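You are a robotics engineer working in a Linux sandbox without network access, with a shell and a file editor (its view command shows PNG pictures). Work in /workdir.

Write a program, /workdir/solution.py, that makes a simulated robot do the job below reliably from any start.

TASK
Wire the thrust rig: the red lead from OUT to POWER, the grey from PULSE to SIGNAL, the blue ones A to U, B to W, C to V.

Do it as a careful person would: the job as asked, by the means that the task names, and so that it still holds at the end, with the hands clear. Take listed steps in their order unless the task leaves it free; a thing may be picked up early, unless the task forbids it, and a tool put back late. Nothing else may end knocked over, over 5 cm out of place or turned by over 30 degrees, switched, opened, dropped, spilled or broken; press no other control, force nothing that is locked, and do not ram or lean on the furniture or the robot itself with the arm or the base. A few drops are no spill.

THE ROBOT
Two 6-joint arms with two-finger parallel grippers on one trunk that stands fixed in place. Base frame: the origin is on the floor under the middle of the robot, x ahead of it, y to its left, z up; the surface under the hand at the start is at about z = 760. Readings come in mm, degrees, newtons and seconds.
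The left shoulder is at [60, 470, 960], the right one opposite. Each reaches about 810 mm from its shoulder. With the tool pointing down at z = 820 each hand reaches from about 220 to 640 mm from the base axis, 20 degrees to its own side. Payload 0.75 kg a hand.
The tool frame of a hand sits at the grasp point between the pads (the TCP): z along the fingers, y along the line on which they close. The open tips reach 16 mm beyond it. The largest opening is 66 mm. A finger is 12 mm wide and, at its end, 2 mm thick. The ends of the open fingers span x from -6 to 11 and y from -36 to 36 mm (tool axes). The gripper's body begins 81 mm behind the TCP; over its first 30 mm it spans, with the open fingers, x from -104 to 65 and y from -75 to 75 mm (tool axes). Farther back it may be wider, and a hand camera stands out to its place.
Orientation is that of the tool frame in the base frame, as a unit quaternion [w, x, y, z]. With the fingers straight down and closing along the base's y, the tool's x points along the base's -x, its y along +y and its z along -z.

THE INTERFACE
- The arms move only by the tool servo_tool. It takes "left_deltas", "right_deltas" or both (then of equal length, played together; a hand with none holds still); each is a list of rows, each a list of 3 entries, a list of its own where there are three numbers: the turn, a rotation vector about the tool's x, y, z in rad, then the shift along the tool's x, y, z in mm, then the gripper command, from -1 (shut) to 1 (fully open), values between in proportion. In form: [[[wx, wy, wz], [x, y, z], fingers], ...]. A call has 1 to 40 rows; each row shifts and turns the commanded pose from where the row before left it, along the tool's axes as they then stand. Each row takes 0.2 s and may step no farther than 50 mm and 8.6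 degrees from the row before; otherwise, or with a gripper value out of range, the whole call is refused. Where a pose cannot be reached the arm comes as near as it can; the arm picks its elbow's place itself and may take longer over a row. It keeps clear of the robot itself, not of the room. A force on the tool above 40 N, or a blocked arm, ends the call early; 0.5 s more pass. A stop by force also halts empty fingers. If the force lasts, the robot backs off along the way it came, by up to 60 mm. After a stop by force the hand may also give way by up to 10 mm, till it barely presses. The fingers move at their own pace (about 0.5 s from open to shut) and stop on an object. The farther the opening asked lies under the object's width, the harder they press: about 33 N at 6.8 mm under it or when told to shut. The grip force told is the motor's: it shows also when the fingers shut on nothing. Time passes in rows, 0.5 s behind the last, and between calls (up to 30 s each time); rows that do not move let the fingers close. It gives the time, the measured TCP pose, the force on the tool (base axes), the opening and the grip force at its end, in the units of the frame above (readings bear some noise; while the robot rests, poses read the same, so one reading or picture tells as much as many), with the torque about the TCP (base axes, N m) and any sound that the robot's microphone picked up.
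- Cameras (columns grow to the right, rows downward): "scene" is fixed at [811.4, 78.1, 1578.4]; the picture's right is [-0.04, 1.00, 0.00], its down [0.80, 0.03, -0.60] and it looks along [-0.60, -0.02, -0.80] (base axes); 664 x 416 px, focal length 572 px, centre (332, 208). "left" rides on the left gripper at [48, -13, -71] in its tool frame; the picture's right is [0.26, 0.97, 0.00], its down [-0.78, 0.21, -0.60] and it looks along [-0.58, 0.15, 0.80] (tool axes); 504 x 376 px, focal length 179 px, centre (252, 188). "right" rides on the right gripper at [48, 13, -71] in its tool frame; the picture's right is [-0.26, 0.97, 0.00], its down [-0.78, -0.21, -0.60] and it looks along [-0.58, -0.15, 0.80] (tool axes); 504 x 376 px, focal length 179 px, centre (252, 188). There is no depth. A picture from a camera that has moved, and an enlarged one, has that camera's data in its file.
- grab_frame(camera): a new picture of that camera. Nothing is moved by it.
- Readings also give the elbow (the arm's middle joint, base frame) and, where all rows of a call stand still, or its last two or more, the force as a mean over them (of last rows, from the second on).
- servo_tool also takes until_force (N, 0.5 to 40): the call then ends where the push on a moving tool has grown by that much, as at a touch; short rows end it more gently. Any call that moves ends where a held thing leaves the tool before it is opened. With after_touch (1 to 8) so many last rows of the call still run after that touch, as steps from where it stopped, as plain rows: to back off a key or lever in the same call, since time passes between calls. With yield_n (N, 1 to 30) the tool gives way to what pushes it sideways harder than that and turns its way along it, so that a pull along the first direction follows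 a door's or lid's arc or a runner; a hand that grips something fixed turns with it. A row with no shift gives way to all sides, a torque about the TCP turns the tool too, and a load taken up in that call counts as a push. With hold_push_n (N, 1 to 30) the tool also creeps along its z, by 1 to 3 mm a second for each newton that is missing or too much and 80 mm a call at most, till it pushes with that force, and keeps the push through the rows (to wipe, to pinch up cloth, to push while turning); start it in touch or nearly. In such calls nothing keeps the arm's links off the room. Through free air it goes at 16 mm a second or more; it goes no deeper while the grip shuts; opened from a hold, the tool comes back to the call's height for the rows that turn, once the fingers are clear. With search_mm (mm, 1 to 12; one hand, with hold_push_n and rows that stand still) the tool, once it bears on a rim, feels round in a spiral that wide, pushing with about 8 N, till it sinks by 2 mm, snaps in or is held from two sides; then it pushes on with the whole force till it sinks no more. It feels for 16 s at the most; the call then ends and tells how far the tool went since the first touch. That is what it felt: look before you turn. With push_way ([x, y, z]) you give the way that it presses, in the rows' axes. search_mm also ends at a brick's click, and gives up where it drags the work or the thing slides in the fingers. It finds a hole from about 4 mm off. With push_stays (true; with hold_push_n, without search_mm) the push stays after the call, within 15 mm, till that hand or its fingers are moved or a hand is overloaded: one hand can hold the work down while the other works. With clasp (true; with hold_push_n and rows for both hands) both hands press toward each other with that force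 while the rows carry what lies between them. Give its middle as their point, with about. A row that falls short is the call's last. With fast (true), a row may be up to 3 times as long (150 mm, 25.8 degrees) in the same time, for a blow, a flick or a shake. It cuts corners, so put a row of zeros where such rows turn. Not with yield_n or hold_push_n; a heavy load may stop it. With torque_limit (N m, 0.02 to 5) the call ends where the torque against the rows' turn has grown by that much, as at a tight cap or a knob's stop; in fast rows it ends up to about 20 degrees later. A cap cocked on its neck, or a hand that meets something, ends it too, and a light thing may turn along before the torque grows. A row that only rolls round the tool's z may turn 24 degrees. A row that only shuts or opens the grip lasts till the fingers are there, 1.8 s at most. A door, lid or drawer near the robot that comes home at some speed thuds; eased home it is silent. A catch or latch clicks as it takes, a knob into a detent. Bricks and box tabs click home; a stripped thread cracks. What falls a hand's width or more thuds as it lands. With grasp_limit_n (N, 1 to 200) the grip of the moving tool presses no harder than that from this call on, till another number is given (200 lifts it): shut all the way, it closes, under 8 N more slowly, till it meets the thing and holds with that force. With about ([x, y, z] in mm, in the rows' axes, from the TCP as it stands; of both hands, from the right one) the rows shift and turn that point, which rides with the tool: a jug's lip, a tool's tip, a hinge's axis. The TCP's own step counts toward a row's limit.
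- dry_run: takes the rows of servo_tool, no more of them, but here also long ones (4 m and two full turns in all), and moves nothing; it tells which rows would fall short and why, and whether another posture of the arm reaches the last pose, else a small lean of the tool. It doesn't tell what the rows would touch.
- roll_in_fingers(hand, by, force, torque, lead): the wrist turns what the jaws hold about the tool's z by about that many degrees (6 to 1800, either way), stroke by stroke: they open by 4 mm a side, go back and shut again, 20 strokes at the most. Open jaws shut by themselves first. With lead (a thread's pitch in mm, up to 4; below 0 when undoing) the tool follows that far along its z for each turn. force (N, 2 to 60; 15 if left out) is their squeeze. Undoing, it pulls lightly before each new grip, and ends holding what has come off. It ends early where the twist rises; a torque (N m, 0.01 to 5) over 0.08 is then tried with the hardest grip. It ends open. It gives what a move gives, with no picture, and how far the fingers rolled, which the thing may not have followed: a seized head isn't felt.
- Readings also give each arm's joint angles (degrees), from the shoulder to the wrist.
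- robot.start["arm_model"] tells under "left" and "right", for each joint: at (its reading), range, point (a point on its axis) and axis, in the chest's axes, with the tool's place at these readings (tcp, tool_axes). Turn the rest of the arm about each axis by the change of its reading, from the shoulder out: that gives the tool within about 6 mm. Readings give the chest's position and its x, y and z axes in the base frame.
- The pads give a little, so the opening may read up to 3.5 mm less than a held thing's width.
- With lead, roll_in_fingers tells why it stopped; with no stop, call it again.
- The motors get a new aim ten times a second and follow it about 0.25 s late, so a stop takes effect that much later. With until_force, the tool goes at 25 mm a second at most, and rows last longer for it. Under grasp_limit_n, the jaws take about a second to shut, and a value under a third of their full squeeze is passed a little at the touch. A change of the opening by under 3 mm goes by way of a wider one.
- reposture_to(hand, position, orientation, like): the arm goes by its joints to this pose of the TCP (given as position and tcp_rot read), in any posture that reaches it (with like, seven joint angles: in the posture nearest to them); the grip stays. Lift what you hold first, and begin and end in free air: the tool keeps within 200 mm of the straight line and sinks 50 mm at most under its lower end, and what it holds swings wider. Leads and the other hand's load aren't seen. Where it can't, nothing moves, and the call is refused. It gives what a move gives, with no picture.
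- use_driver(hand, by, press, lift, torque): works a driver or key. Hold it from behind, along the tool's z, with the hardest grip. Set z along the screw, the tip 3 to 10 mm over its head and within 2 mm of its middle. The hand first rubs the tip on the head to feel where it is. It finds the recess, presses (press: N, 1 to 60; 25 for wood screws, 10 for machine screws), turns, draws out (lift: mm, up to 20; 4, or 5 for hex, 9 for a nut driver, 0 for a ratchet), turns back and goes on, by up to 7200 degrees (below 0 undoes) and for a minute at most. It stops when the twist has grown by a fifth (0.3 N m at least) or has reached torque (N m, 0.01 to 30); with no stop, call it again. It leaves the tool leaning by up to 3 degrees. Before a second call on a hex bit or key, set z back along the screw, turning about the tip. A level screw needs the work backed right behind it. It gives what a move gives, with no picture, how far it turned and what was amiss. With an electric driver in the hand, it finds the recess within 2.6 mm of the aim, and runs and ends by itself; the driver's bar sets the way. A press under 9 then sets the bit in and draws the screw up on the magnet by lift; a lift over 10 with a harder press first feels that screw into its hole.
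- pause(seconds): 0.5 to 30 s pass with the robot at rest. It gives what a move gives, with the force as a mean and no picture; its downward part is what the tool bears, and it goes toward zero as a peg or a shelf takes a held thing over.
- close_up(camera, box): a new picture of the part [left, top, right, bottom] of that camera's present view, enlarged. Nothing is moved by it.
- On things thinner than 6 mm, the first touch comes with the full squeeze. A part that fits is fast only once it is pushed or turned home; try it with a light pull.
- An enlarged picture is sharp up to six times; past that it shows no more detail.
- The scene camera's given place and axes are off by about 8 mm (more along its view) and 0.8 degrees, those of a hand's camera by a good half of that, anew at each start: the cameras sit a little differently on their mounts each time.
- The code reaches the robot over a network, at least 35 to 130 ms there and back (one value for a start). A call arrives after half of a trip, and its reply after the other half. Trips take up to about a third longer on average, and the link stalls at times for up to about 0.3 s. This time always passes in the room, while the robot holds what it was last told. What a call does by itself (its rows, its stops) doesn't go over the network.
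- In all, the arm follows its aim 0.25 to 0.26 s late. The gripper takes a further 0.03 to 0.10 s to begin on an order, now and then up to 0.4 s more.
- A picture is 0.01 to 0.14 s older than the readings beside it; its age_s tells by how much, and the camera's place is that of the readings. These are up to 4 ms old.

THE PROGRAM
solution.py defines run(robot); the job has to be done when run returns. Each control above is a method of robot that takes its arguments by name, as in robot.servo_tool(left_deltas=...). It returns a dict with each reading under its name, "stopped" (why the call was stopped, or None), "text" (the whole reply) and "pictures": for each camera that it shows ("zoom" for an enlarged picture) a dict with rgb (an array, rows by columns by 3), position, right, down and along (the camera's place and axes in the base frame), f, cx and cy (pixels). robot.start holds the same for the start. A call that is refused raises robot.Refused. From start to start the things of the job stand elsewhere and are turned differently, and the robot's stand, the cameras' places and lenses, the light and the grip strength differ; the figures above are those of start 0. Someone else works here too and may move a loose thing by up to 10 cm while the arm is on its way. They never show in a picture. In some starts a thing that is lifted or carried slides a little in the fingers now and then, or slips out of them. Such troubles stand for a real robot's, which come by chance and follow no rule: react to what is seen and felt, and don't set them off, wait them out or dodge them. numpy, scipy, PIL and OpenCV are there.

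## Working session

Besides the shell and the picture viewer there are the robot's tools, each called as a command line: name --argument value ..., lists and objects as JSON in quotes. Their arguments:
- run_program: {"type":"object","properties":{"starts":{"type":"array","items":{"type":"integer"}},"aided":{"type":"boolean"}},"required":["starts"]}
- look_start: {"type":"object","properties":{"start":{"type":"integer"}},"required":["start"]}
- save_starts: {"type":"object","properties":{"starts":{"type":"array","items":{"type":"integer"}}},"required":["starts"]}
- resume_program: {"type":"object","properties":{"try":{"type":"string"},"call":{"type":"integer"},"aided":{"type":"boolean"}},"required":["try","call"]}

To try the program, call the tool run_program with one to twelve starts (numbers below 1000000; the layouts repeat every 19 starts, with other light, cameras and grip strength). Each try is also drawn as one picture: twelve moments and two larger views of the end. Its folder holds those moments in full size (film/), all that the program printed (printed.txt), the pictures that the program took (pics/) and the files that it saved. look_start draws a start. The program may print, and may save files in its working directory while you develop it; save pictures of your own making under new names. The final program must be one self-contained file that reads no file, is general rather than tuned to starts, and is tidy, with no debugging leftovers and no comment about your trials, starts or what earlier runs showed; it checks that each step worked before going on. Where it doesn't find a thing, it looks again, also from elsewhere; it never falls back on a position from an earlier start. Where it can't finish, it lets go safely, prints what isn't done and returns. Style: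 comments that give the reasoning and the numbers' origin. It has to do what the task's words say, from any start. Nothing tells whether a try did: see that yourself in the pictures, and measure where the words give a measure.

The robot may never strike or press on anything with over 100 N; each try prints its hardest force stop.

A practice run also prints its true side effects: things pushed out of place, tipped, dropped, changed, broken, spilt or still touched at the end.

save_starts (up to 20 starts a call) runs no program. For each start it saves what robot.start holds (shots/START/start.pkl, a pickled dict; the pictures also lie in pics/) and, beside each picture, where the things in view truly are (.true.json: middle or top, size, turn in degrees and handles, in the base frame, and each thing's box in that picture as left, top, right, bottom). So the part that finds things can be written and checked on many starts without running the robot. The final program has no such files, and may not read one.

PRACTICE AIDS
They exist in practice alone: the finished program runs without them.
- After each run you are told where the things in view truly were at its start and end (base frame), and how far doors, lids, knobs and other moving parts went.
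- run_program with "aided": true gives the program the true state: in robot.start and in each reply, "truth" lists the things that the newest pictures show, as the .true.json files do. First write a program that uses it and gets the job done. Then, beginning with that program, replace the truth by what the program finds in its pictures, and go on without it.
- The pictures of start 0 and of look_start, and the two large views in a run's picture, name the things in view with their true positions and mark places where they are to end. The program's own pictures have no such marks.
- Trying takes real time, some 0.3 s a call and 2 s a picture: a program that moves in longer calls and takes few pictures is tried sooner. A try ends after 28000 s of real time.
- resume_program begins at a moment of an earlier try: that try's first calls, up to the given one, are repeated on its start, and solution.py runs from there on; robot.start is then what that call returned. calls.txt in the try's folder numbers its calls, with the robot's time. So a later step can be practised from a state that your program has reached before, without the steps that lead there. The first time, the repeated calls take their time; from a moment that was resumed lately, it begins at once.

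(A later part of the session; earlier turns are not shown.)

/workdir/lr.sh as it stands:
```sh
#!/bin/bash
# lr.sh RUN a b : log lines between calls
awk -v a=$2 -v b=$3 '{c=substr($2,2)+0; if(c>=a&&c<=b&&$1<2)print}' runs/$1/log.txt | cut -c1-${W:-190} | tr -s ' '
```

```bash
cd /workdir && cat src/70_plan.py; sed -n 1,70p src/40_plug.py
```

```text
# ---------------------------------------------------------------------------------------------------
# Choosing grasps
# ---------------------------------------------------------------------------------------------------

HOVER = 52.0  # over a grasp: clears the plugs that are in (42 mm), yet what slips falls only a little


class Grasp:
    """A way to hold a plug or a cable. frame: x along the thing, z the side that the hand comes from."""

    def __init__(self, pad, frame, pitch, opening, cost):
        self.pad, self.frame, self.pitch, self.opening, self.cost = pad, frame, pitch, opening, cost

    def pose(self, above=0.0):
        tool = self.frame @ hand_axes(0, self.pitch)
        return self.pad + above * self.frame[:, 2] - tool @ PAD, tool

    def joints(self, arm):
        """The arm's angles at the grasp, or None if it cannot get both there and above it."""
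        q = arm.solve(*self.pose())
        high = None if q is None else arm.solve(*self.pose(HOVER))
        fine = high is not None and np.abs(high - q).max() < 40 * DEG
        return q if fine and min(q[2], high[2]) > 38 * DEG and abs(q[5]) < 166 * DEG else None

    def moved(self, origin, to, yaw):
        """The same hold on the thing, once its point origin has gone elsewhere and it has turned."""
        spin = turn(UP * yaw)
        return Grasp(to + spin @ (self.pad - origin), spin @ self.frame, self.pitch, self.opening, self.cost)


def along_frame(direction, roll):
    heading, climb = np.arctan2(direction[1], direction[0]), np.arcsin(unit(direction)[2])
    return turn(UP * heading) @ turn([0, -climb, 0]) @ turn([roll, 0, 0])


def turning(plug):
    """Positive if this plug belongs in the left one of its lead's sockets, so that the cable ends up in a
    plain U; the other way round it would have to cross itself."""
    mate = plug.mate
    if np.linalg.norm(plug.cable[-1] - mate.tail) > 1:
        return cross(mate.middle - plug.middle, plug.axes[:, 0] + mate.axes[:, 0])[2]
    steps = np.diff(np.vstack([plug.middle, plug.cable, mate.middle]), axis=0)
    return wrap(np.diff(np.arctan2(steps[:, 1], steps[:, 0]))).sum() + plug.heading - mate.heading


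def unwound(plug):
    """A plug's heading, counted so that turning it back to 0 leads it away from its cable, not into a loop."""
    outwards = np.sign((plug.middle - plug.cable.mean(0))[1]) * np.pi / 4
    return outwards + wrap(plug.heading - outwards)


def turns_by(arm, q_from, q_to, yaw):
    """Whether the hand turns by about that much between two postures, and not the other way round."""
    return abs(arm.sign * (q_to - q_from) @ [-1, 0, 0, 0, 0, 1] - yaw) < np.pi


class Planner:
    """Weighs grasps against what a survey shows. Costs are in rough units: 1 is a small blemish, 5 is about
    as bad as having to move the thing first."""

    def __init__(self, room, survey, tried):
        self.room, self.rig, self.survey, self.tried = room, room.rig, survey, tried
        self.known = {}

    def clutter(self, but=None):
        """Points of all cables, and of all plugs but one."""
        shell = np.array(list(itertools.product(np.linspace(-23, -2, 5), (-4.5, 4.5), (-4.5, 4.5))))
        points = np.vstack([self.survey.points] + [
            np.vstack([shell @ plug.axes.T + plug.place, np.linspace(plug.tail, plug.tip, 13)])
            for plug in self.survey.plugs if plug is not but])
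        points[points[:, 2] < self.rig.table + 4.5, 2] = self.rig.table + CABLE_RADIUS
        return points

    def weigh(self, grasps, clutter, floor):
        """Drop the grasps that would hit something hard, and add to the others what they would touch."""
        kept = []
        for grasp in grasps:
            tcp, tool = grasp.pose()
            if (hand_points(grasp.opening) @ tool[2]).min() + tcp[2] < self.rig.table + floor:
                continue
            clearance = self.room.clearance(tcp, tool, grasp.opening)
            if clearance < 2:
                continue
            local = (clutter - tcp) @ tool
            x, y, z = local.T
            front, back, thick = finger_section(z)
            # How deep a point lies in the fingers' outline, seen along the line on which they close.
            depth = ramp(np.minimum(np.minimum(x - front, back - x), PAD[2] - z - 0.5), -3.5, 0)
            beside = np.abs(y) - grasp.opening / 2
            pinched = depth * ramp(beside, 3, 1) * (z > -60)
            pressed = depth * ramp(beside - thick, 3.5, 1) * (z > -72)
            brushed = box_distance(local, HAND_BLOCKS) < 4
            grasp.cost += (1.5 * ramp(clearance, 8, 2) + 0.8 * pinched.sum() + 0.6 * pressed.sum() + 0.1 * brushed.sum()
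                           + sum(2.5 * (np.linalg.norm(grasp.pad - pad) < 4) + (np.linalg.norm(grasp.pad - pad) < 15)
                                 for pad in self.tried))
            kept.append(grasp)
        return sorted(kept, key=lambda grasp: grasp.cost)

    def on_plug(self, plug, backwards=False):
        """Grasps across a plug's body. The fingers lean towards the pin, which keeps them off the box when
        the plug goes in; shallow grasps pass over cables that lie beside it."""
        if (plug, backwards) not in self.known:
            direction = plug.axes[:, 0] * (-1 if backwards else 1)
            face = along_frame(direction, 0).T @ plug.axes[:, 2]
            lies = wrap(4 * np.arctan2(-face[1], face[2])) / 4
            grasps = []
            for pitch, roll, behind, opening, depth in itertools.product(
                    (20, 14, 29), (0, 12, -12, 24, -24), (13, 18, 9), (26, 20), (2.0, -0.7, -2.5)):
                frame = along_frame(direction, lies + roll * DEG)
                cost = (0.012 * (pitch - 20) ** 2 + 0.003 * roll ** 2 + 0.15 * abs(behind - 13) + 0.08 * (26 - opening)
                        + 0.11 * (2 - depth) ** 2 + 0.5 * backwards)
                grasps.append(Grasp(plug.at(-behind) - depth * frame[:, 2], frame, pitch * DEG, opening, cost))
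            self.known[plug, backwards] = self.weigh(grasps, self.clutter(plug), 1.0)
        return self.known[plug, backwards]

    def on_cable(self, plug, along):
        """Grasps on a plug's cable, this far from its boot, with the fingertips down on the table."""
        near, place, far = resample(plug.cable, along + np.array([-8, 0, 8]))
        clutter = self.clutter()
        own = cKDTree(resample(plug.cable, along + np.arange(-24, 25, 2)) * [1, 1, 0.3])
        pad = np.r_[place[:2], max(place[2] - 8, self.rig.table - 0.5)]
        grasps = [Grasp(pad, along_frame(way * (near - far) * [1, 1, 0], roll * DEG), pitch * DEG, opening,
                        0.15 * abs(roll) + 0.06 * abs(pitch) + 0.1 * (18 - opening))
                  for way in (1, -1) for roll in (0, 10, -10) for pitch in (0, 14, -14, 26) for opening in (18, 12)]
        for grasp in grasps:  # a leaning hand meets the table with a corner
            tcp, tool = grasp.pose()
            grasp.pad = pad + UP * max(0, self.rig.table - 0.5 - tcp[2] - (hand_points(grasp.opening) @ tool[2]).min())
        # A cable right under or over this one would be pinched with it, and the grip's width would not tell.
        others = np.vstack([other.cable for other in self.survey.plugs if other not in ends(plug)] + [UP])
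        stacked = others[own.query(others * [1, 1, 0.3])[0] < 3]
        return self.weigh(grasps, np.vstack([clutter[own.query(clutter * [1, 1, 0.3])[0] > 2], stacked]), -1.0)

    def seat(self, arm, name, pitch):
        """How an arm best gets a plug into a socket: (cost, roll, angles). The pins are round, so the hand may
        roll about them towards its own shoulder. That keeps the elbow bent: in an arm that is nearly straight,
        the joints' friction reads as a force along the pin and sets off the robot's stop."""
        if (arm, name, pitch) not in self.known:
            best = np.inf, None, None
            for roll in -arm.sign * np.arange(0, 36, 7) * DEG:
                grasp = Grasp(self.rig.world([-10, SOCKETS[name][1], 0]), along_frame(self.rig.axes[:, 0], roll), pitch, 20, 0)
                q = arm.solve(*grasp.pose())
                if q is not None and q[2] > 48 * DEG and self.room.clearance(*grasp.pose(), 20) > 0:
                    cost = 2 * abs(roll) + 4 * ramp(q[2] / DEG, 75, 55)
                    if cost < best[0]:
                        best = cost, roll, q
            self.known[arm, name, pitch] = best
        return self.known[arm, name, pitch]

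    def direct(self, plug, name):
        """The best way to take a plug and put it in without a change of grip: (cost, arm, grasp, roll)."""
        best = np.inf, None, None, None
        unavoidable = min(5, *(self.seat(arm, name, 20 * DEG)[0] for arm in self.rig.arms))
        for arm in self.rig.arms:
            for grasp in self.on_plug(plug)[:80]:
                seat_cost, roll, q_seat = self.seat(arm, name, grasp.pitch)
                cost = grasp.cost + seat_cost - unavoidable
                q = grasp.joints(arm) if cost < best[0] else None
                if q is not None and turns_by(arm, q, q_seat, -unwound(plug)):
                    best = cost, arm, grasp, roll
        return best

    def in_the_way(self, middles, name):
        """From 0 to 1, how badly plugs lying here would be covered by a socket's plug and its cable."""
        local = self.rig.local(middles)
        return ramp(np.abs(local[..., 1] - SOCKETS[name][1]), 42, 30) * ramp(local[..., 0], -115, -85)

    def spots(self, plug, avoid, target):
        """Where a plug might be laid, best first: (cost, middle, heading). Free table, not in front of the
        sockets to avoid, near the socket that it is meant for, and within its cable's reach."""
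        rig, clutter = self.rig, self.clutter(plug)
        own = cKDTree(plug.cable[path_lengths(plug.cable) < 110]).query(clutter)[0] < 7
        tree = cKDTree(np.vstack([clutter[~own, :2], [[0, 0]]]))
        x, y, heading = (grid.ravel() for grid in np.meshgrid(
            np.arange(-160, -60, 10), np.arange(-340, 400, 10), np.arange(-90, 91, 30) * DEG))
        middles = rig.world(np.column_stack([x, y, np.full(len(x), BODY_HALF - SOCKET_HEIGHT)]))
        ways = np.column_stack([np.cos(heading), np.sin(heading)])
        gaps = np.min([tree.query(middles[:, :2] + along * ways)[0] for along in (-18, -6, 6, 18)], 0)
        moves = np.linalg.norm(middles - plug.middle, axis=1)
        costs = (4 * ramp(gaps, 24, 6) + moves / 70 + 5 * ramp(moves, 30, 15) + 0.5 * np.abs(heading)
                 + 0.6 * np.abs(heading - unwound(plug)) + 3 * ramp(middles[:, 0], 300, 270)
                 + ramp(x, -135, -160) + np.abs(y - SOCKETS[target][1]) / 90)
        for name in avoid:
            costs += 6 * self.in_the_way(middles, name) + 2 * ramp(np.abs(y - SOCKETS[name][1]), 30, 15)
        if plug.mate is not None:
            costs += 20 * ramp(np.linalg.norm(middles - plug.mate.tail, axis=1), 190, 260)
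        return [(costs[k], middles[k], heading[k]) for k in np.argsort(costs)[:60]]

    def shift(self, plug, avoid, target):
        """The best way to lay a plug where it can be taken for its socket: (cost, arm, grasp, same grasp there)."""
        best = np.inf, None, None, None
        takes = []
        for arm, backwards in itertools.product(self.rig.arms, (False, True)):
            found = ((arm, grasp, grasp.joints(arm)) for grasp in self.on_plug(plug, backwards)[:50])
            takes += itertools.islice((take for take in found if take[2] is not None), 2)
        for spot_cost, middle, heading in self.spots(plug, avoid, target) if takes else ():
            later = Grasp(middle, turn(UP * heading), 22 * DEG, 26, 0)
            if not any(self.seat(arm, target, later.pitch)[0] < np.inf and later.joints(arm) is not None for arm in self.rig.arms):
                spot_cost += 4
            for arm, grasp, q in takes:
                cost = grasp.cost + 0.4 * spot_cost
                if cost < best[0]:
                    there = grasp.moved(plug.middle, middle + UP, heading - plug.heading)
                    there.frame = along_frame(there.frame[:, 0] * [1, 1, 0], 0)
                    q_there = there.joints(arm)
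                    if (q_there is not None and turns_by(arm, q, q_there, heading - unwound(plug))
                            and self.room.clearance(*there.pose(), there.opening) > 6):
                        best = cost, arm, grasp, there
        return best

    def drag(self, plug, avoid, target):
        """The best way to pull a plug that cannot be grasped into the open by its cable; as shift."""
        best = np.inf, None, None, None
        spots = self.spots(plug, avoid, target)[:30]
        # A wired loop that the hand slid through would be pulled out of its socket.
        loops = cKDTree(np.vstack([other.cable for other in self.survey.plugs if other.socket and other is not plug.mate] + [UP]))
        seen = path_lengths(plug.cable)[-1]
        length = seen if plug.traced else CABLE_LENGTH
        for along in np.arange(10, min(seen - 8, 160), 15):
            for arm, grasp in itertools.product(self.rig.arms, self.on_cable(plug, along)[:4]):
                grip_cost = grasp.cost + 1.5 + along / 50
                q = grasp.joints(arm) if grip_cost < best[0] else None
                for spot_cost, middle, _ in spots if q is not None else ():
                    # The plug trails the hand, so the hand has to go past the spot by the cable between.
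                    end = middle + unit(middle - plug.middle) * 0.8 * np.linalg.norm(grasp.pad - plug.middle)
                    local = np.clip(self.rig.local(end), [TABLE_FRONT + 20, -380, -99], [-60, 450, 99])
                    end, wanted = self.rig.world(np.r_[local[:2], 4 - SOCKET_HEIGHT]), end
                    snagged = ramp(loops.query(np.linspace(grasp.pad, end, 20)[3:] + 25 * UP)[0].min(), 22, 14)
                    cost = grip_cost + 0.4 * spot_cost + np.linalg.norm(end - wanted) / 30 + 8 * snagged
                    taut = (plug.mate is not None and plug.mate.socket
                            and np.linalg.norm(end - plug.mate.tail) > 0.8 * (length - along))
                    there = grasp.moved(grasp.pad, end, 0.0)
                    if cost < best[0] and not taut and self.clear_between(arm, grasp, there):
                        best = cost, arm, grasp, there
        return best

    def clear_between(self, arm, grasp, there):
        """Whether the shut hand can slide straight from one place to the other."""
        q, q_there = grasp.joints(arm), there.joints(arm)
        return q_there is not None and turns_by(arm, q, q_there, 0) and all(
            self.room.clearance(tcp, grasp.pose()[1], 4) > 4 for tcp in np.linspace(grasp.pose()[0], there.pose()[0], 9)[1:])
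# ---------------------------------------------------------------------------------------------------
# Plugs in pictures
# ---------------------------------------------------------------------------------------------------

# A plug, measured in enlarged pictures. Its frame sits in the middle of the shoulder that comes to lie
# against the box, x along the pin. Behind the square body a round boot leads into the cable.
BODY_LENGTH = 25.0
BODY_HALF = 6.5
BOOT_LENGTH = 9.0
PIN_LENGTH = {"red": 10.5, "grey": 14.5, "blue": 12.5}
PIN_RADIUS = {"red": 3.0, "grey": 1.8, "blue": 2.0}


def plug_solids(length=BODY_LENGTH, half=BODY_HALF, rounding=1.3, boot=BOOT_LENGTH, thick=4.5, thin=2.9):
    """Corner points of the plug's two convex parts, the body and the boot."""
    signs = np.array(list(itertools.product((-1, 1), repeat=3)))
    body = [signs * (np.array([length / 2, half, half]) - rounding * (1 - way)) for way in unit(signs[1:] + 1)]
    around = np.arange(12) * 30 * DEG
    rims = [np.column_stack([np.full(12, x), radius * np.cos(around), radius * np.sin(around)])
            for x, radius in ((-length, thick), (-length - boot, thin))]
    return np.vstack(body) - [length / 2, 0, 0], np.vstack(rims)


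SOLIDS = plug_solids()


def ramp(value, zero, one):
    return np.clip((value - zero) / (one - zero), 0, 1)


def likeness(rgb, colour):
    """From 0 to 1, how much each pixel looks like a lead of this colour. Ratios of the channels are used
    since exposure varies: blue to red is about 0.55 on the wood, 1.05 on grey and over 2 on blue."""
    r, g, b = np.moveaxis(np.log(np.asarray(rgb, np.float32) + 8), -1, 0)
    if colour == "red":
        return ramp(r - g, 0.45, 0.7) * ramp(g - b, 0.55, 0.35)
    if colour == "blue":
        return ramp(b - r, 0.3, 0.55) * ramp(b - g, 0.1, 0.25)
    return (ramp(b - r, -0.33, -0.17) * ramp(b - r, 0.42, 0.28) * ramp(np.abs(g - (r + b) / 2), 0.2, 0.1)
            * ramp(g, np.log(55), np.log(85)))


class Plug:
    """A plug's pose. support is the share of its outline that the pictures bore out."""

    def __init__(self, colour, place, axes, support=0.0):
        self.colour, self.place, self.axes, self.support = colour, np.array(place, float), np.array(axes), support
        self.socket = self.mate = self.cable = None
        self.traced = False

    def at(self, along):
        return self.place + np.multiply.outer(along, self.axes[:, 0])

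    @property
    def middle(self):
        return self.at(-BODY_LENGTH / 2)

    @property
    def tip(self):
        return self.at(PIN_LENGTH[self.colour])

    @property
    def tail(self):
        return self.at(-BODY_LENGTH - BOOT_LENGTH)

    @property
    def heading(self):
        return np.arctan2(self.axes[1, 0], self.axes[0, 0])

    def carried(self, shift, spin):
```

```bash
cd /workdir && ls runs | tail -14; for r in runs/*024_start73 runs/*024_start81; do echo == $r; grep -n "REGRIP\|TROUBLE\|PUSH\|SEATED" $r/log.txt | cut -c1-140; done; cat src/50_room.py
```

```text
024_start81
024_start82
024_start83
024_start84
n017_start27
n017_start28
n017_start29
n017_start30
n017_start31
n017_start32
n017_start33
n017_start34
n017_start35
n017_start36
== runs/024_start73
177:0 [250 349s] SEATED POWER 0
220:0 [302 420s] REGRIP OUT
223:0 [307 426s] SEATED OUT 0
266:0 [357 503s] SEATED SIGNAL 0
308:0 [408 572s] REGRIP PULSE
312:0 [415 582s] REGRIP PULSE
336:0 [439 623s] REGRIP PULSE
339:0 [444 630s] SEATED PULSE 1
383:0 [495 700s] SEATED A 0
424:0 [544 765s] SEATED U 0
437:0 [572 783s] PUSH U -3.21 right 0
493:0 [635 895s] SEATED B 0
535:0 [685 963s] SEATED W 0
599:0 [771 1088s] SEATED C 0
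642:0 [822 1159s] SEATED V 0
== runs/024_start81
197:0 [285 359s] SEATED OUT 0
238:0 [334 415s] SEATED POWER 0
282:0 [385 483s] SEATED SIGNAL 0
325:0 [437 554s] REGRIP PULSE
328:0 [442 560s] SEATED PULSE 0
351:0 [477 604s] TROUBLE the right arm does not reach [422.  33. 832.]
396:0 [530 692s] REGRIP A
400:0 [537 704s] REGRIP A
402:0 [543 712s] TROUBLE the plug has slipped from the fingers
415:0 [571 729s] PUSH A -2.53 left -28
441:0 [610 774s] PUSH A -0.44 left -28
454:0 [621 802s] REGRIP A
470:0 [656 831s] PUSH A -0.40 left -28
483:0 [667 859s] REGRIP A
487:0 [674 870s] REGRIP A
533:0 [733 953s] SEATED U 0
576:0 [783 1023s] SEATED B 0
619:0 [836 1098s] REGRIP W
622:0 [841 1105s] SEATED W 0
687:0 [930 1232s] REGRIP C
690:0 [935 1239s] SEATED C 0
734:0 [988 1311s] SEATED V 0
# ---------------------------------------------------------------------------------------------------
# The hand's shape and what it must not touch
# ---------------------------------------------------------------------------------------------------

# One hand measured in the other's pictures (tool frame). A finger is a wedge; each row is a section:
# z, its least and greatest x, its thickness. Behind the fingers: their rail, the camera, the housing.
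FINGER = np.array([[-72, -20, 20, 28], [-50, -28, 29, 28], [-32, -22, 20, 25], [-12, -14, 16, 16], [16, -2.6, 9.4, 2]])
HAND_BLOCKS = np.array([[[-38, -75, -100], [30, 75, -73]], [[40, -26, -94], [66, 26, -68]],
                        [[-115, -24, -140], [-40, 24, -95]]])
PAD = np.array([3.0, 0.0, 16.0])  # the middle of the fingers' ends

# The boxes as lowest and highest corners in the rig's frame; then the controller's fins, the load cell,
# the motor, and the back of the table with whatever stands there.
BOXES = np.array([[[0, 205, -40], [68, 285, 30]], [[0, 123, -40], [68, 187, 30]],
                  [[0, -106, -40], [68, 107, 30]], [[0, -264, -40], [68, -125, 30]]], float)
FITTINGS = np.array([[[18, -100, 0], [68, 100, 40]], [[24, -250, 0], [68, -140, 58]],
                     [[20, -252, 0], [68, -205, 92]], [[72, -600, -40], [400, 700, 85]]], float)
PLATFORM = np.array([[[-400, -700, 600], [168, 700, 835]]], float)  # the robot's own, in the base frame
TABLE_FRONT, TABLE_RIGHT = -198.0, -470.0  # its edges in the rig's frame


def finger_section(z):
    """Least x, greatest x and thickness of a finger at these z."""
    return (np.interp(z, FINGER[:, 0], FINGER[:, k]) for k in (1, 2, 3))


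def finger_points(opening, side):
    z = np.r_[np.arange(16, -20, -4), np.linspace(-20, -72, 8)]
    front, back, thick = finger_section(z)
    return np.array([np.column_stack([x, side * (opening / 2 + part * thick), z])
                     for x in np.linspace(front, back, 6) for part in (0, 0.5, 1)]).reshape(-1, 3)


@functools.lru_cache(None)
def hand_points(opening):
    """Points all over the hand, closer together than a plug is thick where they could meet one."""
    blocks = [np.stack(np.meshgrid(*(np.linspace(a, b, int((b - a) / 20) + 2) for a, b in zip(*block))), -1)
              for block in HAND_BLOCKS]
    return np.vstack([finger_points(opening, -1), finger_points(opening, 1)] + [b.reshape(-1, 3) for b in blocks])


def box_distance(points, boxes):
    """From each point to the nearest box; negative inside."""
    beyond = np.maximum(boxes[:, 0] - points[..., None, :], points[..., None, :] - boxes[:, 1])
    return (np.linalg.norm(np.maximum(beyond, 0), axis=-1) + np.minimum(beyond.max(-1), 0)).min(-1)


def behind_fingers(view, margin):
    """A mask of the pixels that the fingers cover, margin mm wider all round at their tips."""
    mask = np.zeros(view.rgb.shape[:2], np.uint8)
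    for side in (-1, 1):
        pixels = view.project(finger_points(view.width, side) @ view.tool.T + view.tcp)
        hull = cv2.convexHull(np.clip(pixels, -9999, 9999).astype(np.int32))
        cv2.fillConvexPoly(mask, hull, 1)
        cv2.polylines(mask, [hull], True, 1, 1 + int(2 * margin * view.f / 100))
    return mask > 0


class Room:
    """The hard things round the work, the plugs that are in included."""

    def __init__(self, rig):
        self.rig = rig
        self.filled = set()

    def seated_boxes(self):
        plug = np.array([[-BODY_LENGTH - BOOT_LENGTH - 3, -7.5, -7.5], [0, 7.5, 7.5]])
        return np.array([plug + [0, SOCKETS[name][1], 0] for name in self.filled]).reshape(-1, 2, 3)

    def distance(self, points):
        boxes = np.vstack([BOXES, FITTINGS, self.seated_boxes()])
        return np.minimum(box_distance(self.rig.local(points), boxes), box_distance(points, PLATFORM))

    def clearance(self, tcp, tool, opening):
        """The hand's distance from them; behind the fingers, also from what may lie on the table."""
        local = hand_points(round(opening))
        points = local @ tool.T + tcp
        return min(self.distance(points).min(), points[local[:, 2] < -60, 2].min() - self.rig.table - 18)
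```

```bash
cd /workdir && W=170 ./lr.sh 024_start73 286 340; echo; W=170 ./lr.sh 024_start81 372 490 | grep -v "moved\|SURVEY"
```

```text
1 [289 396s] held [0.58 0.58 0.46] [ 0.06 -0.67 -0.3 ] 0.95 11.80
1 [291 399s] advance [-8.5 0. 0. ] 0 -> [-8.6 -0.77 0.16] [ 0.52 -0.18 -0.68] [-10.4 5.2 2. ] 
1 [292 400s] advance [-5 0 0] 0 -> [-5.14 -0.05 0.47] [ 0.32 -0.1 -0.27] [-11.7 6.4 2.2] 
1 [293 400s] pin [-0. -0.15 -0.2 ] [np.float64(6.376847885116967), np.float64(0.0)]
1 [294 402s] advance [-3. 0. 0.] 0 -> [-3.18 0.04 -0.11] [ 0.34 -0.15 -0.22] [-11.2 5.5 2.3] 
1 [295 403s] advance [-1.2 0. 0. ] 0 -> [-1.56 0.24 -0.4 ] [ 0.38 -0.14 -0.36] [-11.6 6.4 3. ] 
1 [296 405s] advance [4. 0. 0.] 0 -> [ 2.33 0.98 -1.52] [ 0.33 -0.09 0.25] [-13.4 5.1 6.5] 
1 [297 413s] advance [6. 0. 1.] 0 -> [ 3.63 -0.54 0.6 ] [ 0.27 -0.04 0.02] [ 6.5 -6. -5.5] wiggle
1 [298 414s] advance [8. 0. 0.] 0 -> [ 5.4 -0.28 0.69] [0.17 0.14 0.43] [-16. 6. 7.6] 
1 [299 416s] advance [9.5 0. 0. ] 0 -> [ 5.87 -0.33 0.66] [0.14 0.43 0.58] [-19.6 7.2 7.3] 
1 [300 417s] advance [11.5 0. 0. ] 17 -> [ 6.44 -0.68 0.57] [0.04 0.44 0.29] [-11.9 -3.8 -4.9] 
1 [301 419s] advance [11.5 0. 0. ] 22 -> [ 6.89 -0.77 0.61] [ 0.15 0.4 -0.44] [-23.3 0.3 -6.6] 
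1 [302 420s] advance [11.5 0. 0. ] 26 -> [ 8.43 -0.49 0.67] [ 0.1 0.25 -1.06] [-19.3 -1.9 -9.5] 
0 [302 420s] REGRIP OUT
1 [307 426s] REPLY None {'heard': 'snap'}
1 [307 426s] advance [11.5 0. 0. ] 20 -> [ 8.81 -0.04 0.85] [ 0.2 0.34 -1.66] [-17.6 -2.4 -6.4] snap
0 [307 426s] SEATED OUT 0
0 [335 445s] SURVEY m408 rss350 rOUT(-13,245,36.9|-1 s0.59 L311/20) rPOWER(-13,84,36.4|0 s0.62 L311/20) g(-158,342,6.5|-87 s0.70 L310/25) g(-90,336,6.5|-90 s0.62 L310/25)
1 [335 445s] first end 0.00
0 [335 445s] PLUG SIGNAL [-158.51 342.91] cost 0.00 left pitch 20 open 26 pad [-13. -2.] lean 0 roll 0
1 [337 463s] hover [ 0.62 -0.95 -0.27] 6.23 [-0.94 1.45] 0.92
1 [339 465s] hover [ 0.9 -1.01 -0.44] 6.06 [1.94 2.09] 0.90
1 [340 467s] down [ 0.73 2.55 -0.21]

1 [373 465s] held [-0.18 0.25 -0.01] [ 0.1 -1.13 -0.58] 0.91 11.70
1 [375 468s] advance [-8.5 0. 0. ] 0 -> [-7.73 -0.44 0.21] [ 0.78 0.43 -0.92] [-13.4 12.4 3.1] 
1 [376 470s] advance [-5 0 0] 0 -> [-4.44 0.42 0.18] [ 0.73 0.26 -0.86] [-14. 13. 1.9] 
1 [377 470s] pin [-0.01 -0.43 -0.52] [np.float64(12.723143374898253), np.float64(0.030552968382835388)]
1 [378 471s] advance [-3. 0. 0.] 0 -> [-2.96 -0.09 0.06] [ 0.71 0.25 -0.88] [-14. 12.9 2.3] 
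1 [379 472s] advance [-1.2 0. 0. ] 0 -> [-1.36 -0.17 -0.61] [ 0.69 0.24 -0.9 ] [-16. 14. 1.8] 
1 [380 474s] advance [4. 0. 0.] 0 -> [ 3.75 -0.53 0.39] [ 0.3 0.02 -0.61] [-16.7 13.5 4.1] 
1 [381 476s] advance [8. 0. 0.] 0 -> [ 5.91 -0.32 0.3 ] [ 0.13 0.09 -0.52] [-17.5 16.9 4.5] 
1 [382 477s] advance [13.5 0. 0. ] 0 -> [ 9.05 -0.55 0.11] [ 0.09 -0.04 -0.24] [-22.5 19.5 5.8] 
1 [383 479s] advance [15.5 0. 0. ] 17 -> [10.74 -0.08 0.2 ] [ 0.17 -0.29 -0.8 ] [-11.5 -6.2 -3.2] 
1 [384 481s] advance [15.5 0. 0. ] 22 -> [11.75 -0.32 0.5 ] [ 0.29 -0.53 -1.62] [-22.7 0.2 -4.4] 
1 [385 483s] REPLY None {'heard': 'snap'}
1 [385 483s] advance [15.5 0. 0. ] 26 -> [14.91 -0.44 0.89] [ 0.15 -1.29 -2.51] [-19. -7.5 -4.3] snap
0 [385 483s] SEATED SIGNAL 0
0 [413 501s] PLUG PULSE [-89.71 262.05] cost 1.36 left pitch 20 open 26 pad [-13. 0.7] lean -12 roll 0
1 [415 517s] hover [-0.93 -0.37 -0.91] 5.59 [-3.08 -0.65] 0.94
1 [417 518s] hover [-0.5 -0.06 -1.42] 5.08 [0.79 0.22] 0.92
1 [418 520s] down [ 0.54 -0.12 -0.01]
0 [420 522s] width 12.00
1 [420 522s] nose 1.00
1 [424 530s] held [0.72 0.45 2.29] [ 0.16 -3.43 -0.59] 0.95 12.00
1 [426 533s] advance [-8.5 0. 0. ] 0 -> [-7.65 -0.17 -0.62] [ 0.68 0.14 -1. ] [-11. 7.7 1.4] 
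1 [427 534s] advance [-5 0 0] 0 -> [-5.82 1.12 -0.08] [ 0.76 -0.13 -0.64] [-13. 9.9 2.6] 
1 [428 534s] pin [-0. -0.29 -0.4 ] [np.float64(7.7460547316638095), np.float64(0.0625)]
1 [429 536s] advance [-3. 0. 0.] 0 -> [-2.26 0.2 0.1 ] [ 0.6 -0.38 -0.54] [-13.2 10.4 0.9] 
1 [430 537s] advance [-1.2 0. 0. ] 0 -> [-0.36 -0.12 0.07] [ 0.55 -0.43 -0.57] [-13.8 9.4 2.4] 
1 [431 539s] advance [4. 0. 0.] 0 -> [ 2.1 0.63 -0.82] [ 0.68 -0.56 -0.28] [-13.1 9.3 3.6] 
1 [432 546s] advance [6. 0. 1.] 0 -> [5.67 0.16 0.22] [ 0.79 -0.82 0. ] [ 15.2 -12.3 -5. ] wiggle
1 [433 548s] advance [8. 0. 0.] 0 -> [5.92 0.09 0.28] [ 0.91 -0.62 0.55] [-14.1 9.1 5.2] 
1 [434 549s] advance [13.5 0. 0. ] 0 -> [9.47 0.15 0.15] [ 1.04 -0.7 1.15] [-23.3 14.3 7. ] 
1 [435 551s] advance [15.5 0. 0. ] 17 -> [10.12 0.15 0.78] [ 1.21 -0.8 0.56] [-17.9 0.9 -2.6] 
1 [436 552s] advance [15.5 0. 0. ] 22 -> [11.31 0.32 0.61] [ 1.23 -1.05 0.35] [-18.1 -2.3 -2.3] 
1 [437 554s] advance [15.5 0. 0. ] 26 -> [12.63 0.51 0.9 ] [ 1.4 -1.26 -0.28] [-26.1 1.4 -6.3] 
0 [437 554s] REGRIP PULSE
1 [442 560s] REPLY None {'heard': 'snap'}
1 [442 560s] advance [15.5 0. 0. ] 20 -> [14.94 0.56 2.13] [ 1.5 -1.64 -0.67] [-18.4 -0.5 -1.5] snap
0 [442 560s] SEATED PULSE 0
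1 [470 578s] first end 2.67
0 [470 578s] PLUG A [-150.1 -111.38] cost 0.97 right pitch 29 open 26 pad [-13. -2.] lean 0 roll 35
1 [472 598s] hover [ 0.76 0.11 -1.46] 5.04 [ 2.68 -0.62] 0.97
1 [474 600s] hover [ 0.82 0.41 -1.79] 4.71 [ 2.05 -0.9 ] 0.96
1 [475 601s] down [ 0.06 0.14 -0.15]
0 [477 604s] width 11.70
1 [477 604s] nose 3.00
0 [477 604s] TROUBLE the right arm does not reach [422. 33. 832.]
```

```bash
cd /workdir && W=150 ./lr.sh 024_start73 383 445 | grep -v "moved\|SURVEY"; echo; W=150 ./lr.sh 024_start81 505 680 | grep -v "moved"
```

```text
0 [385 522s] PLUG PULSE [-94.63 253.2 ] cost 2.27 left pitch 14 open 20 pad [-13. 0.7] lean -12 roll 0
1 [387 539s] hover [ 0.44 -0.53 -0.59] 5.91 [-2.76 -0.66] 0.94
1 [389 541s] hover [ 1.17 -0.13 -1.52] 4.98 [-1.94 1.53] 0.91
1 [390 543s] down [ 0.87 -1.82 -0.83]
0 [392 545s] width 12.10
1 [392 545s] nose 1.00
1 [396 553s] held [-2.16 -0.09 7.64] [ 0.25 -12.29 -0.77] 1.00 12.10
1 [398 556s] advance [-8.5 0. 0. ] 0 -> [-7.48 0.42 -0.49] [ 0.75 -0.15 -1.25] [-13.3 10.1 2.5] 
1 [399 558s] advance [-5 0 0] 0 -> [-4.7 -1.14 -0.29] [ 0.66 -0.38 -0.9 ] [-4.5 2.9 2.5] 
1 [400 558s] pin [ 0.01 0.3 -0.2 ] [np.float64(4.680426720262315), np.float64(0.0)]
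1 [401 560s] advance [-3. 0. 0.] 0 -> [-3.48 0.74 -0.5 ] [ 0.66 -0.39 -0.68] [-8.8 6.1 1.8] 
1 [402 561s] advance [-1.2 0. 0. ] 0 -> [-0.67 0.24 1.27] [ 0.45 -0.65 -0.42] [-10.8 6.8 2.6] 
1 [403 563s] advance [4. 0. 0.] 0 -> [ 3.52 -0.49 1.55] [ 0.27 -0.81 -0.22] [-16. 9.3 3.5] 
1 [404 564s] advance [8. 0. 0.] 0 -> [ 4.81 -0.39 1.51] [ 0.33 -0.72 -0.01] [-15.8 8.6 5.8] 
1 [405 566s] advance [13.5 0. 0. ] 0 -> [ 8.44 -0.73 1.13] [ 0.07 -0.61 0.59] [-20.7 12.6 6.5] 
1 [406 568s] advance [15.5 0. 0. ] 17 -> [ 9.98 -0.65 1.41] [ 0.1 -0.82 0. ] [-23.9 4.1 -5.2] 
1 [407 569s] advance [15.5 0. 0. ] 22 -> [11.64 -0.73 1.46] [ 0.09 -1.17 -0.74] [-18.5 -4.2 -4.8] 
1 [408 572s] advance [15.5 0. 0. ] 26 -> [11.83 -0.91 1.35] [ 0.01 -1.15 -0.67] [-32.9 2.4 -3.9] 
0 [408 572s] REGRIP PULSE
1 [413 578s] advance [15.5 0. 0. ] 20 -> [11.67 -0.54 1.18] [-0.17 -1.12 -0.67] [-22. -1.4 0.1] 
1 [414 580s] advance [15.5 0. 0. ] 25 -> [11.89 -0.75 1.12] [-0.22 -1.19 -0.68] [-21.9 -4.7 -0.1] 
1 [415 582s] advance [15.5 0. 0. ] 29 -> [11.99 -0.8 1.04] [-0.24 -1.2 -0.58] [-31.8 -1.3 -0.1] 
0 [415 582s] REGRIP PULSE
1 [420 588s] advance [15.5 0. 0. ] 24 -> [11.94 -1.13 2.05] [-0.27 -0.99 -0.53] [-22.5 -2.9 0. ] 
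1 [421 590s] advance [15.5 0. 0. ] 28 -> [12.05 -1.24 1.93] [-0.2 -1.03 -0.62] [-32. -0.9 -0.3] 
1 [422 592s] advance [15.5 0. 0. ] 31 -> [11.85 -1.44 1.83] [-0.2 -1.02 -0.64] [-33.1 -1.2 -0.1] 
1 [424 595s] advance [-8. -1.44 1.83] 0 -> [-8.4 1.46 -1.78] [ 0.91 0.42 -1.55] [ 14.1 -10.7 -3.5] 
1 [426 596s] held [-0.23 -0.58 -0.27] [ 0.11 -0.49 -0.18] 0.99 11.80
1 [428 600s] advance [-8.5 0. 0. ] 0 -> [-8.08 -0.51 0.53] [ 0.56 -0.99 -1.05] [-13.2 9.3 1.9] 
1 [429 601s] advance [-5 0 0] 0 -> [-4.89 -0.12 0.33] [ 0.57 -0.96 -0.77] [-13.5 9.6 2. ] 
1 [430 601s] pin [ 0.01 0.45 -0.2 ] [np.float64(5.743175918768808), np.float64(0.0)]
1 [431 602s] advance [-3. 0. 0.] 0 -> [-3.96 -0.02 0.03] [ 0.59 -0.96 -0.74] [-13.5 8.5 0.9] 
1 [432 604s] advance [-1.2 0. 0. ] 0 -> [-1.43 0.76 0.25] [ 0.59 -1. -0.6 ] [-13.1 8.7 1.9] 
1 [433 606s] advance [4. 0. 0.] 0 -> [ 0.13 -0.15 -0.19] [ 0.62 -0.91 -0.25] [-16.5 9.8 4.6] 
1 [434 614s] advance [6. 0. 1.] 0 -> [ 2.81 -0.67 0.01] [ 0.67 -0.76 -0.03] [ 13.4 -13.1 -7.2] wiggle
1 [435 616s] advance [8. 0. 0.] 0 -> [ 6. -0.75 0.47] [ 0.68 -0.65 0.28] [-16.1 10.2 5.5] 
1 [436 618s] advance [13.5 0. 0. ] 0 -> [ 8.26 -0.67 0.24] [ 0.65 -0.38 0.64] [-21.6 10.8 6.7] 
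1 [437 620s] advance [15.5 0. 0. ] 17 -> [10.3 -0.74 0.26] [ 0.44 -0.59 -0.02] [-10. -6.2 -2.3] 
1 [438 621s] advance [15.5 0. 0. ] 22 -> [10.71 -1.01 0.28] [ 0.5 -0.61 -0.99] [-30.5 3.7 -4.3] 
1 [439 623s] advance [15.5 0. 0. ] 26 -> [10.8 -1.11 0.2 ] [ 0.49 -0.63 -0.99] [-28.2 -0.9 -5.4] 
0 [439 623s] REGRIP PULSE
1 [444 630s] REPLY None {'heard': 'snap'}
1 [444 630s] advance [15.5 0. 0. ] 20 -> [10.49 -0.93 -1.22] [ 0.35 -0.96 -1.03] [-12.3 -8.5 -1. ] snap
0 [444 630s] SEATED PULSE 1

0 [505 623s] SURVEY m112 rss369 rOUT(-14,244,37.0|0 s0.65 L311/30) rPOWER(-13,84,36.8|0 s0.65 L311/30) gPULSE(-13,155,36.4|1 s0.67 L313/31) gSIGNAL(-1
1 [505 623s] first end 4.27
0 [505 623s] HARD A [-148.86 -110.49 -28.5 ] 4.27 2.54 2.73 [-149.84 -107.13 -30.5 ] [-129.98 -76.5 -29.5 ] [-141.15 -140.8 -35.5 ] [-116.51 -
0 [505 623s] PLUG A [-148.86 -110.49] cost 2.57 right pitch 29 open 26 pad [-9. -2.] lean 0 roll 35
1 [507 646s] hover [ 1.09 0.38 -1.42] 5.08 [ 2.6 -0.84] 0.96
1 [509 648s] hover [ 0.99 0.81 -1.72] 4.78 [ 2.32 -0.93] 0.95
1 [510 650s] down [ 1.58 -4.24 2.93]
0 [512 652s] width 12.00
1 [512 652s] nose 2.00
1 [516 661s] held [ 0.55 -0.28 0.82] [-0.01 -1.17 0.41] 0.91 11.70
1 [518 664s] advance [-8.5 0. 0. ] 0 -> [-8.1 -0.05 0.44] [-0.75 -0.77 0.54] [-12.4 -11.6 3.9] 
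1 [519 666s] advance [-5 0 0] 0 -> [-5.46 0.75 -0.25] [-0.59 -0.87 0.62] [-12.8 -11.6 4.1] 
1 [520 666s] pin [ 0. 0.47 -0.16] [np.float64(8.951028417457694), np.float64(0.3649378318666633)]
1 [521 667s] advance [-3. 0. 0.] 0 -> [-3.01 1.05 0.67] [-0.55 -0.97 0.72] [-12.5 -13.2 2.9] 
1 [522 669s] advance [-1.2 0. 0. ] 0 -> [-2.14 -0.03 -0.21] [-0.61 -0.9 0.69] [-12.5 -12.4 4. ] 
1 [523 670s] advance [4. 0. 0.] 0 -> [2.37 0.62 0.47] [-0.24 -1.17 0.66] [-8.6 -8.8 4. ] 
1 [525 682s] advance [6. 0. 1.] 0 -> [3.05 0.94 0.53] [-0.11 -1.15 0.38] [-11.8 -12.2 6.5] wiggle
1 [526 684s] advance [8. 0. 0.] 0 -> [6.37 0.78 0.74] [ 0.17 -1.28 0.1 ] [-14.1 -14.1 6.4] 
1 [527 685s] advance [11.5 0. 0. ] 0 -> [7.62 0.81 0.55] [ 0.11 -1.12 0. ] [-19.2 -19.1 9.5] 
1 [528 687s] advance [13.5 0. 0. ] 17 -> [8.64 0.64 0.7 ] [-0.05 -1.17 0.3 ] [-15.5 4.6 -4. ] 
1 [529 689s] advance [13.5 0. 0. ] 22 -> [8.92 0.71 0.77] [-0.16 -1.13 0.67] [-18. 7.2 -3.4] 
1 [530 692s] advance [13.5 0. 0. ] 26 -> [9.64 0.42 1.03] [-0.42 -1.19 0.74] [-32.5 -5.9 -4.5] 
0 [530 692s] REGRIP A
1 [535 698s] advance [13.5 0. 0. ] 20 -> [11.53 -1.12 3. ] [-0.7 -0.72 0.61] [-18.1 5. -2.8] 
1 [536 701s] advance [13.5 0. 0. ] 25 -> [12.82 -1.22 3.77] [-0.66 -0.72 0.78] [-25. 1. -2.4] 
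1 [537 704s] advance [13.5 0. 0. ] 29 -> [13.41 -1.39 4.37] [-1. -0.66 1.12] [-27.9 2.3 -2.8] 
0 [537 704s] REGRIP A
1 [542 710s] REPLY stopped in row 9 (right hand): the held thing left the tool; the commanded pose is now the measured one {'stopped in row 9 (right h
0 [543 712s] TROUBLE the plug has slipped from the fingers
0 [571 729s] SURVEY m110 rss385 rOUT(-14,244,37.2|0 s0.66 L310/34) rPOWER(-14,83,36.9|0 s0.77 L310/34) gPULSE(-13,155,36.7|1 s0.63 L313/24) gSIGNAL(-1
0 [571 729s] PUSH A -2.53 left -28
1 [573 743s] hover [0.57 1.08 0.27] 36.01 [ 9.1 31.37] 0.71
1 [575 745s] hover [0.85 0.7 0.04] 35.78 [13.68 30.59] 0.68
1 [576 747s] down [ 0.86 0.55 -0.35]
1 [578 749s] REPLY None {'heard': 'snap'}
0 [578 749s] width 12.20
1 [578 749s] nose 2.00
1 [579 750s] advance [11.5 3.38 6.08] 0 -> [9.9 3.61 6.24] [ 0.38 -14.54 3.54] [ 16.4 -18.9 -5.3] 
1 [580 752s] advance [13.5 3.38 6.08] 17 -> [10.57 3.65 6.94] [ 0.44 -14.75 3.17] [-15.5 -1.7 0.6] 
1 [581 754s] advance [13.5 3.38 6.08] 22 -> [11.66 3.85 7.13] [ 0.59 -15.09 2.73] [-17.5 -5.6 2.9] 
1 [582 756s] advance [13.5 3.38 6.08] 26 -> [11.97 3.76 7.44] [ 0.86 -15.19 2.09] [-29.5 2.7 2.7] 
0 [610 774s] SURVEY m110 rss403 rOUT(-13,244,36.3|-1 s0.62 L311/30) rPOWER(-13,84,37.1|0 s0.55 L311/30) gPULSE(-13,154,36.2|0 s0.69 L313/30) gSIGNAL(-
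0 [610 774s] PUSH A -0.44 left -28
1 [612 789s] hover [-0.76 1.08 0.62] 36.87 [ 5.47 -28.43] 0.85
1 [614 790s] hover [ 0.11 0.35 -0.52] 35.73 [ 8.07 -29.12] 0.82
1 [615 792s] down [-0.35 1.3 -0.53]
0 [617 794s] width 12.00
1 [617 794s] nose 2.00
1 [618 796s] advance [11.5 1.95 3.7 ] 0 -> [11.91 1.97 3.75] [ 0.69 -7.6 1.5 ] [ 17.2 -17.4 -6.2] 
1 [619 797s] advance [13.5 1.95 3.7 ] 17 -> [12.49 2. 4.09] [ 0.73 -7.85 1.21] [-9. -8.6 0.6] 
1 [620 799s] advance [13.5 1.95 3.7 ] 22 -> [12.82 2.01 4.19] [ 0.86 -7.96 0.85] [-13.2 -10. -0.1] 
1 [621 802s] advance [13.5 1.95 3.7 ] 26 -> [12.91 2.01 4.24] [ 1.17 -8.2 0.51] [-23.6 -3.6 0.3] 
0 [621 802s] REGRIP A
1 [626 808s] advance [13.5 1.95 3.7 ] 20 -> [12.51 1.75 4.38] [ 1.48 -8.18 0.05] [-19.1 -2.4 -0.9] 
1 [627 810s] advance [13.5 1.95 3.7 ] 25 -> [12.64 1.72 4.43] [ 1.56 -8.27 -0.14] [-19.4 -7.2 -0.1] 
1 [628 813s] advance [13.5 1.95 3.7 ] 29 -> [12.65 1.66 4.54] [ 1.53 -8.28 -0.35] [-26.5 -4.1 -0.3] 
0 [656 831s] SURVEY m112 rss403 rOUT(-13,244,36.2|0 s0.62 L311/28) rPOWER(-13,83,36.8|0 s0.56 L311/28) gPULSE(-13,154,36.1|0 s0.70 L313/35) gSIGNAL(-1
0 [656 831s] PUSH A -0.40 left -28
1 [658 846s] hover [-0.18 1. 0.44] 36.60 [ 4.16 -25.56] 0.87
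1 [660 847s] hover [ 0.08 0.72 -0.09] 36.07 [ 6.02 -25.45] 0.84
1 [661 849s] down [0.37 0.34 0.14]
0 [663 852s] width 12.00
1 [663 852s] nose 3.00
1 [664 853s] advance [11.5 1.58 3.44] 0 -> [11.88 1.68 3.43] [-0.09 -6.28 2.28] [ 18.2 -17.9 -6.5] 
1 [665 854s] advance [13.5 1.58 3.44] 17 -> [12.06 1.69 3.6 ] [-0.08 -6.31 2.19] [-23. 5.1 -3. ] 
1 [666 856s] advance [13.5 1.58 3.44] 22 -> [12.17 1.63 3.61] [ 0. -6.33 2.01] [-26. 2.4 -1.7] 
1 [667 859s] advance [13.5 1.58 3.44] 26 -> [12.27 1.66 3.66] [ 0.15 -6.38 1.75] [-30.2 3.2 -1.6] 
0 [667 859s] REGRIP A
1 [672 865s] advance [13.5 1.58 3.44] 20 -> [12.09 1.4 3.98] [ 0.48 -6.4 1.3 ] [-19.1 -1.6 0.5] 
1 [673 867s] advance [13.5 1.58 3.44] 25 -> [12.18 1.36 4.02] [ 0.56 -6.43 1.12] [-28.3 1.4 -0.8] 
1 [674 870s] advance [13.5 1.58 3.44] 29 -> [12.2 1.37 4.01] [ 0.75 -6.41 0.58] [-26.5 -3.3 0.4] 
0 [674 870s] REGRIP A
1 [679 876s] advance [13.5 1.58 3.44] 24 -> [11.81 1.16 3.97] [ 0.94 -6.23 0.39] [-26.2 0.7 -0.3] 
1 [680 878s] advance [13.5 1.58 3.44] 28 -> [11.91 1.2 3.9 ] [ 1. -6.24 0.21] [-31.3 1.8 0.3] 
```

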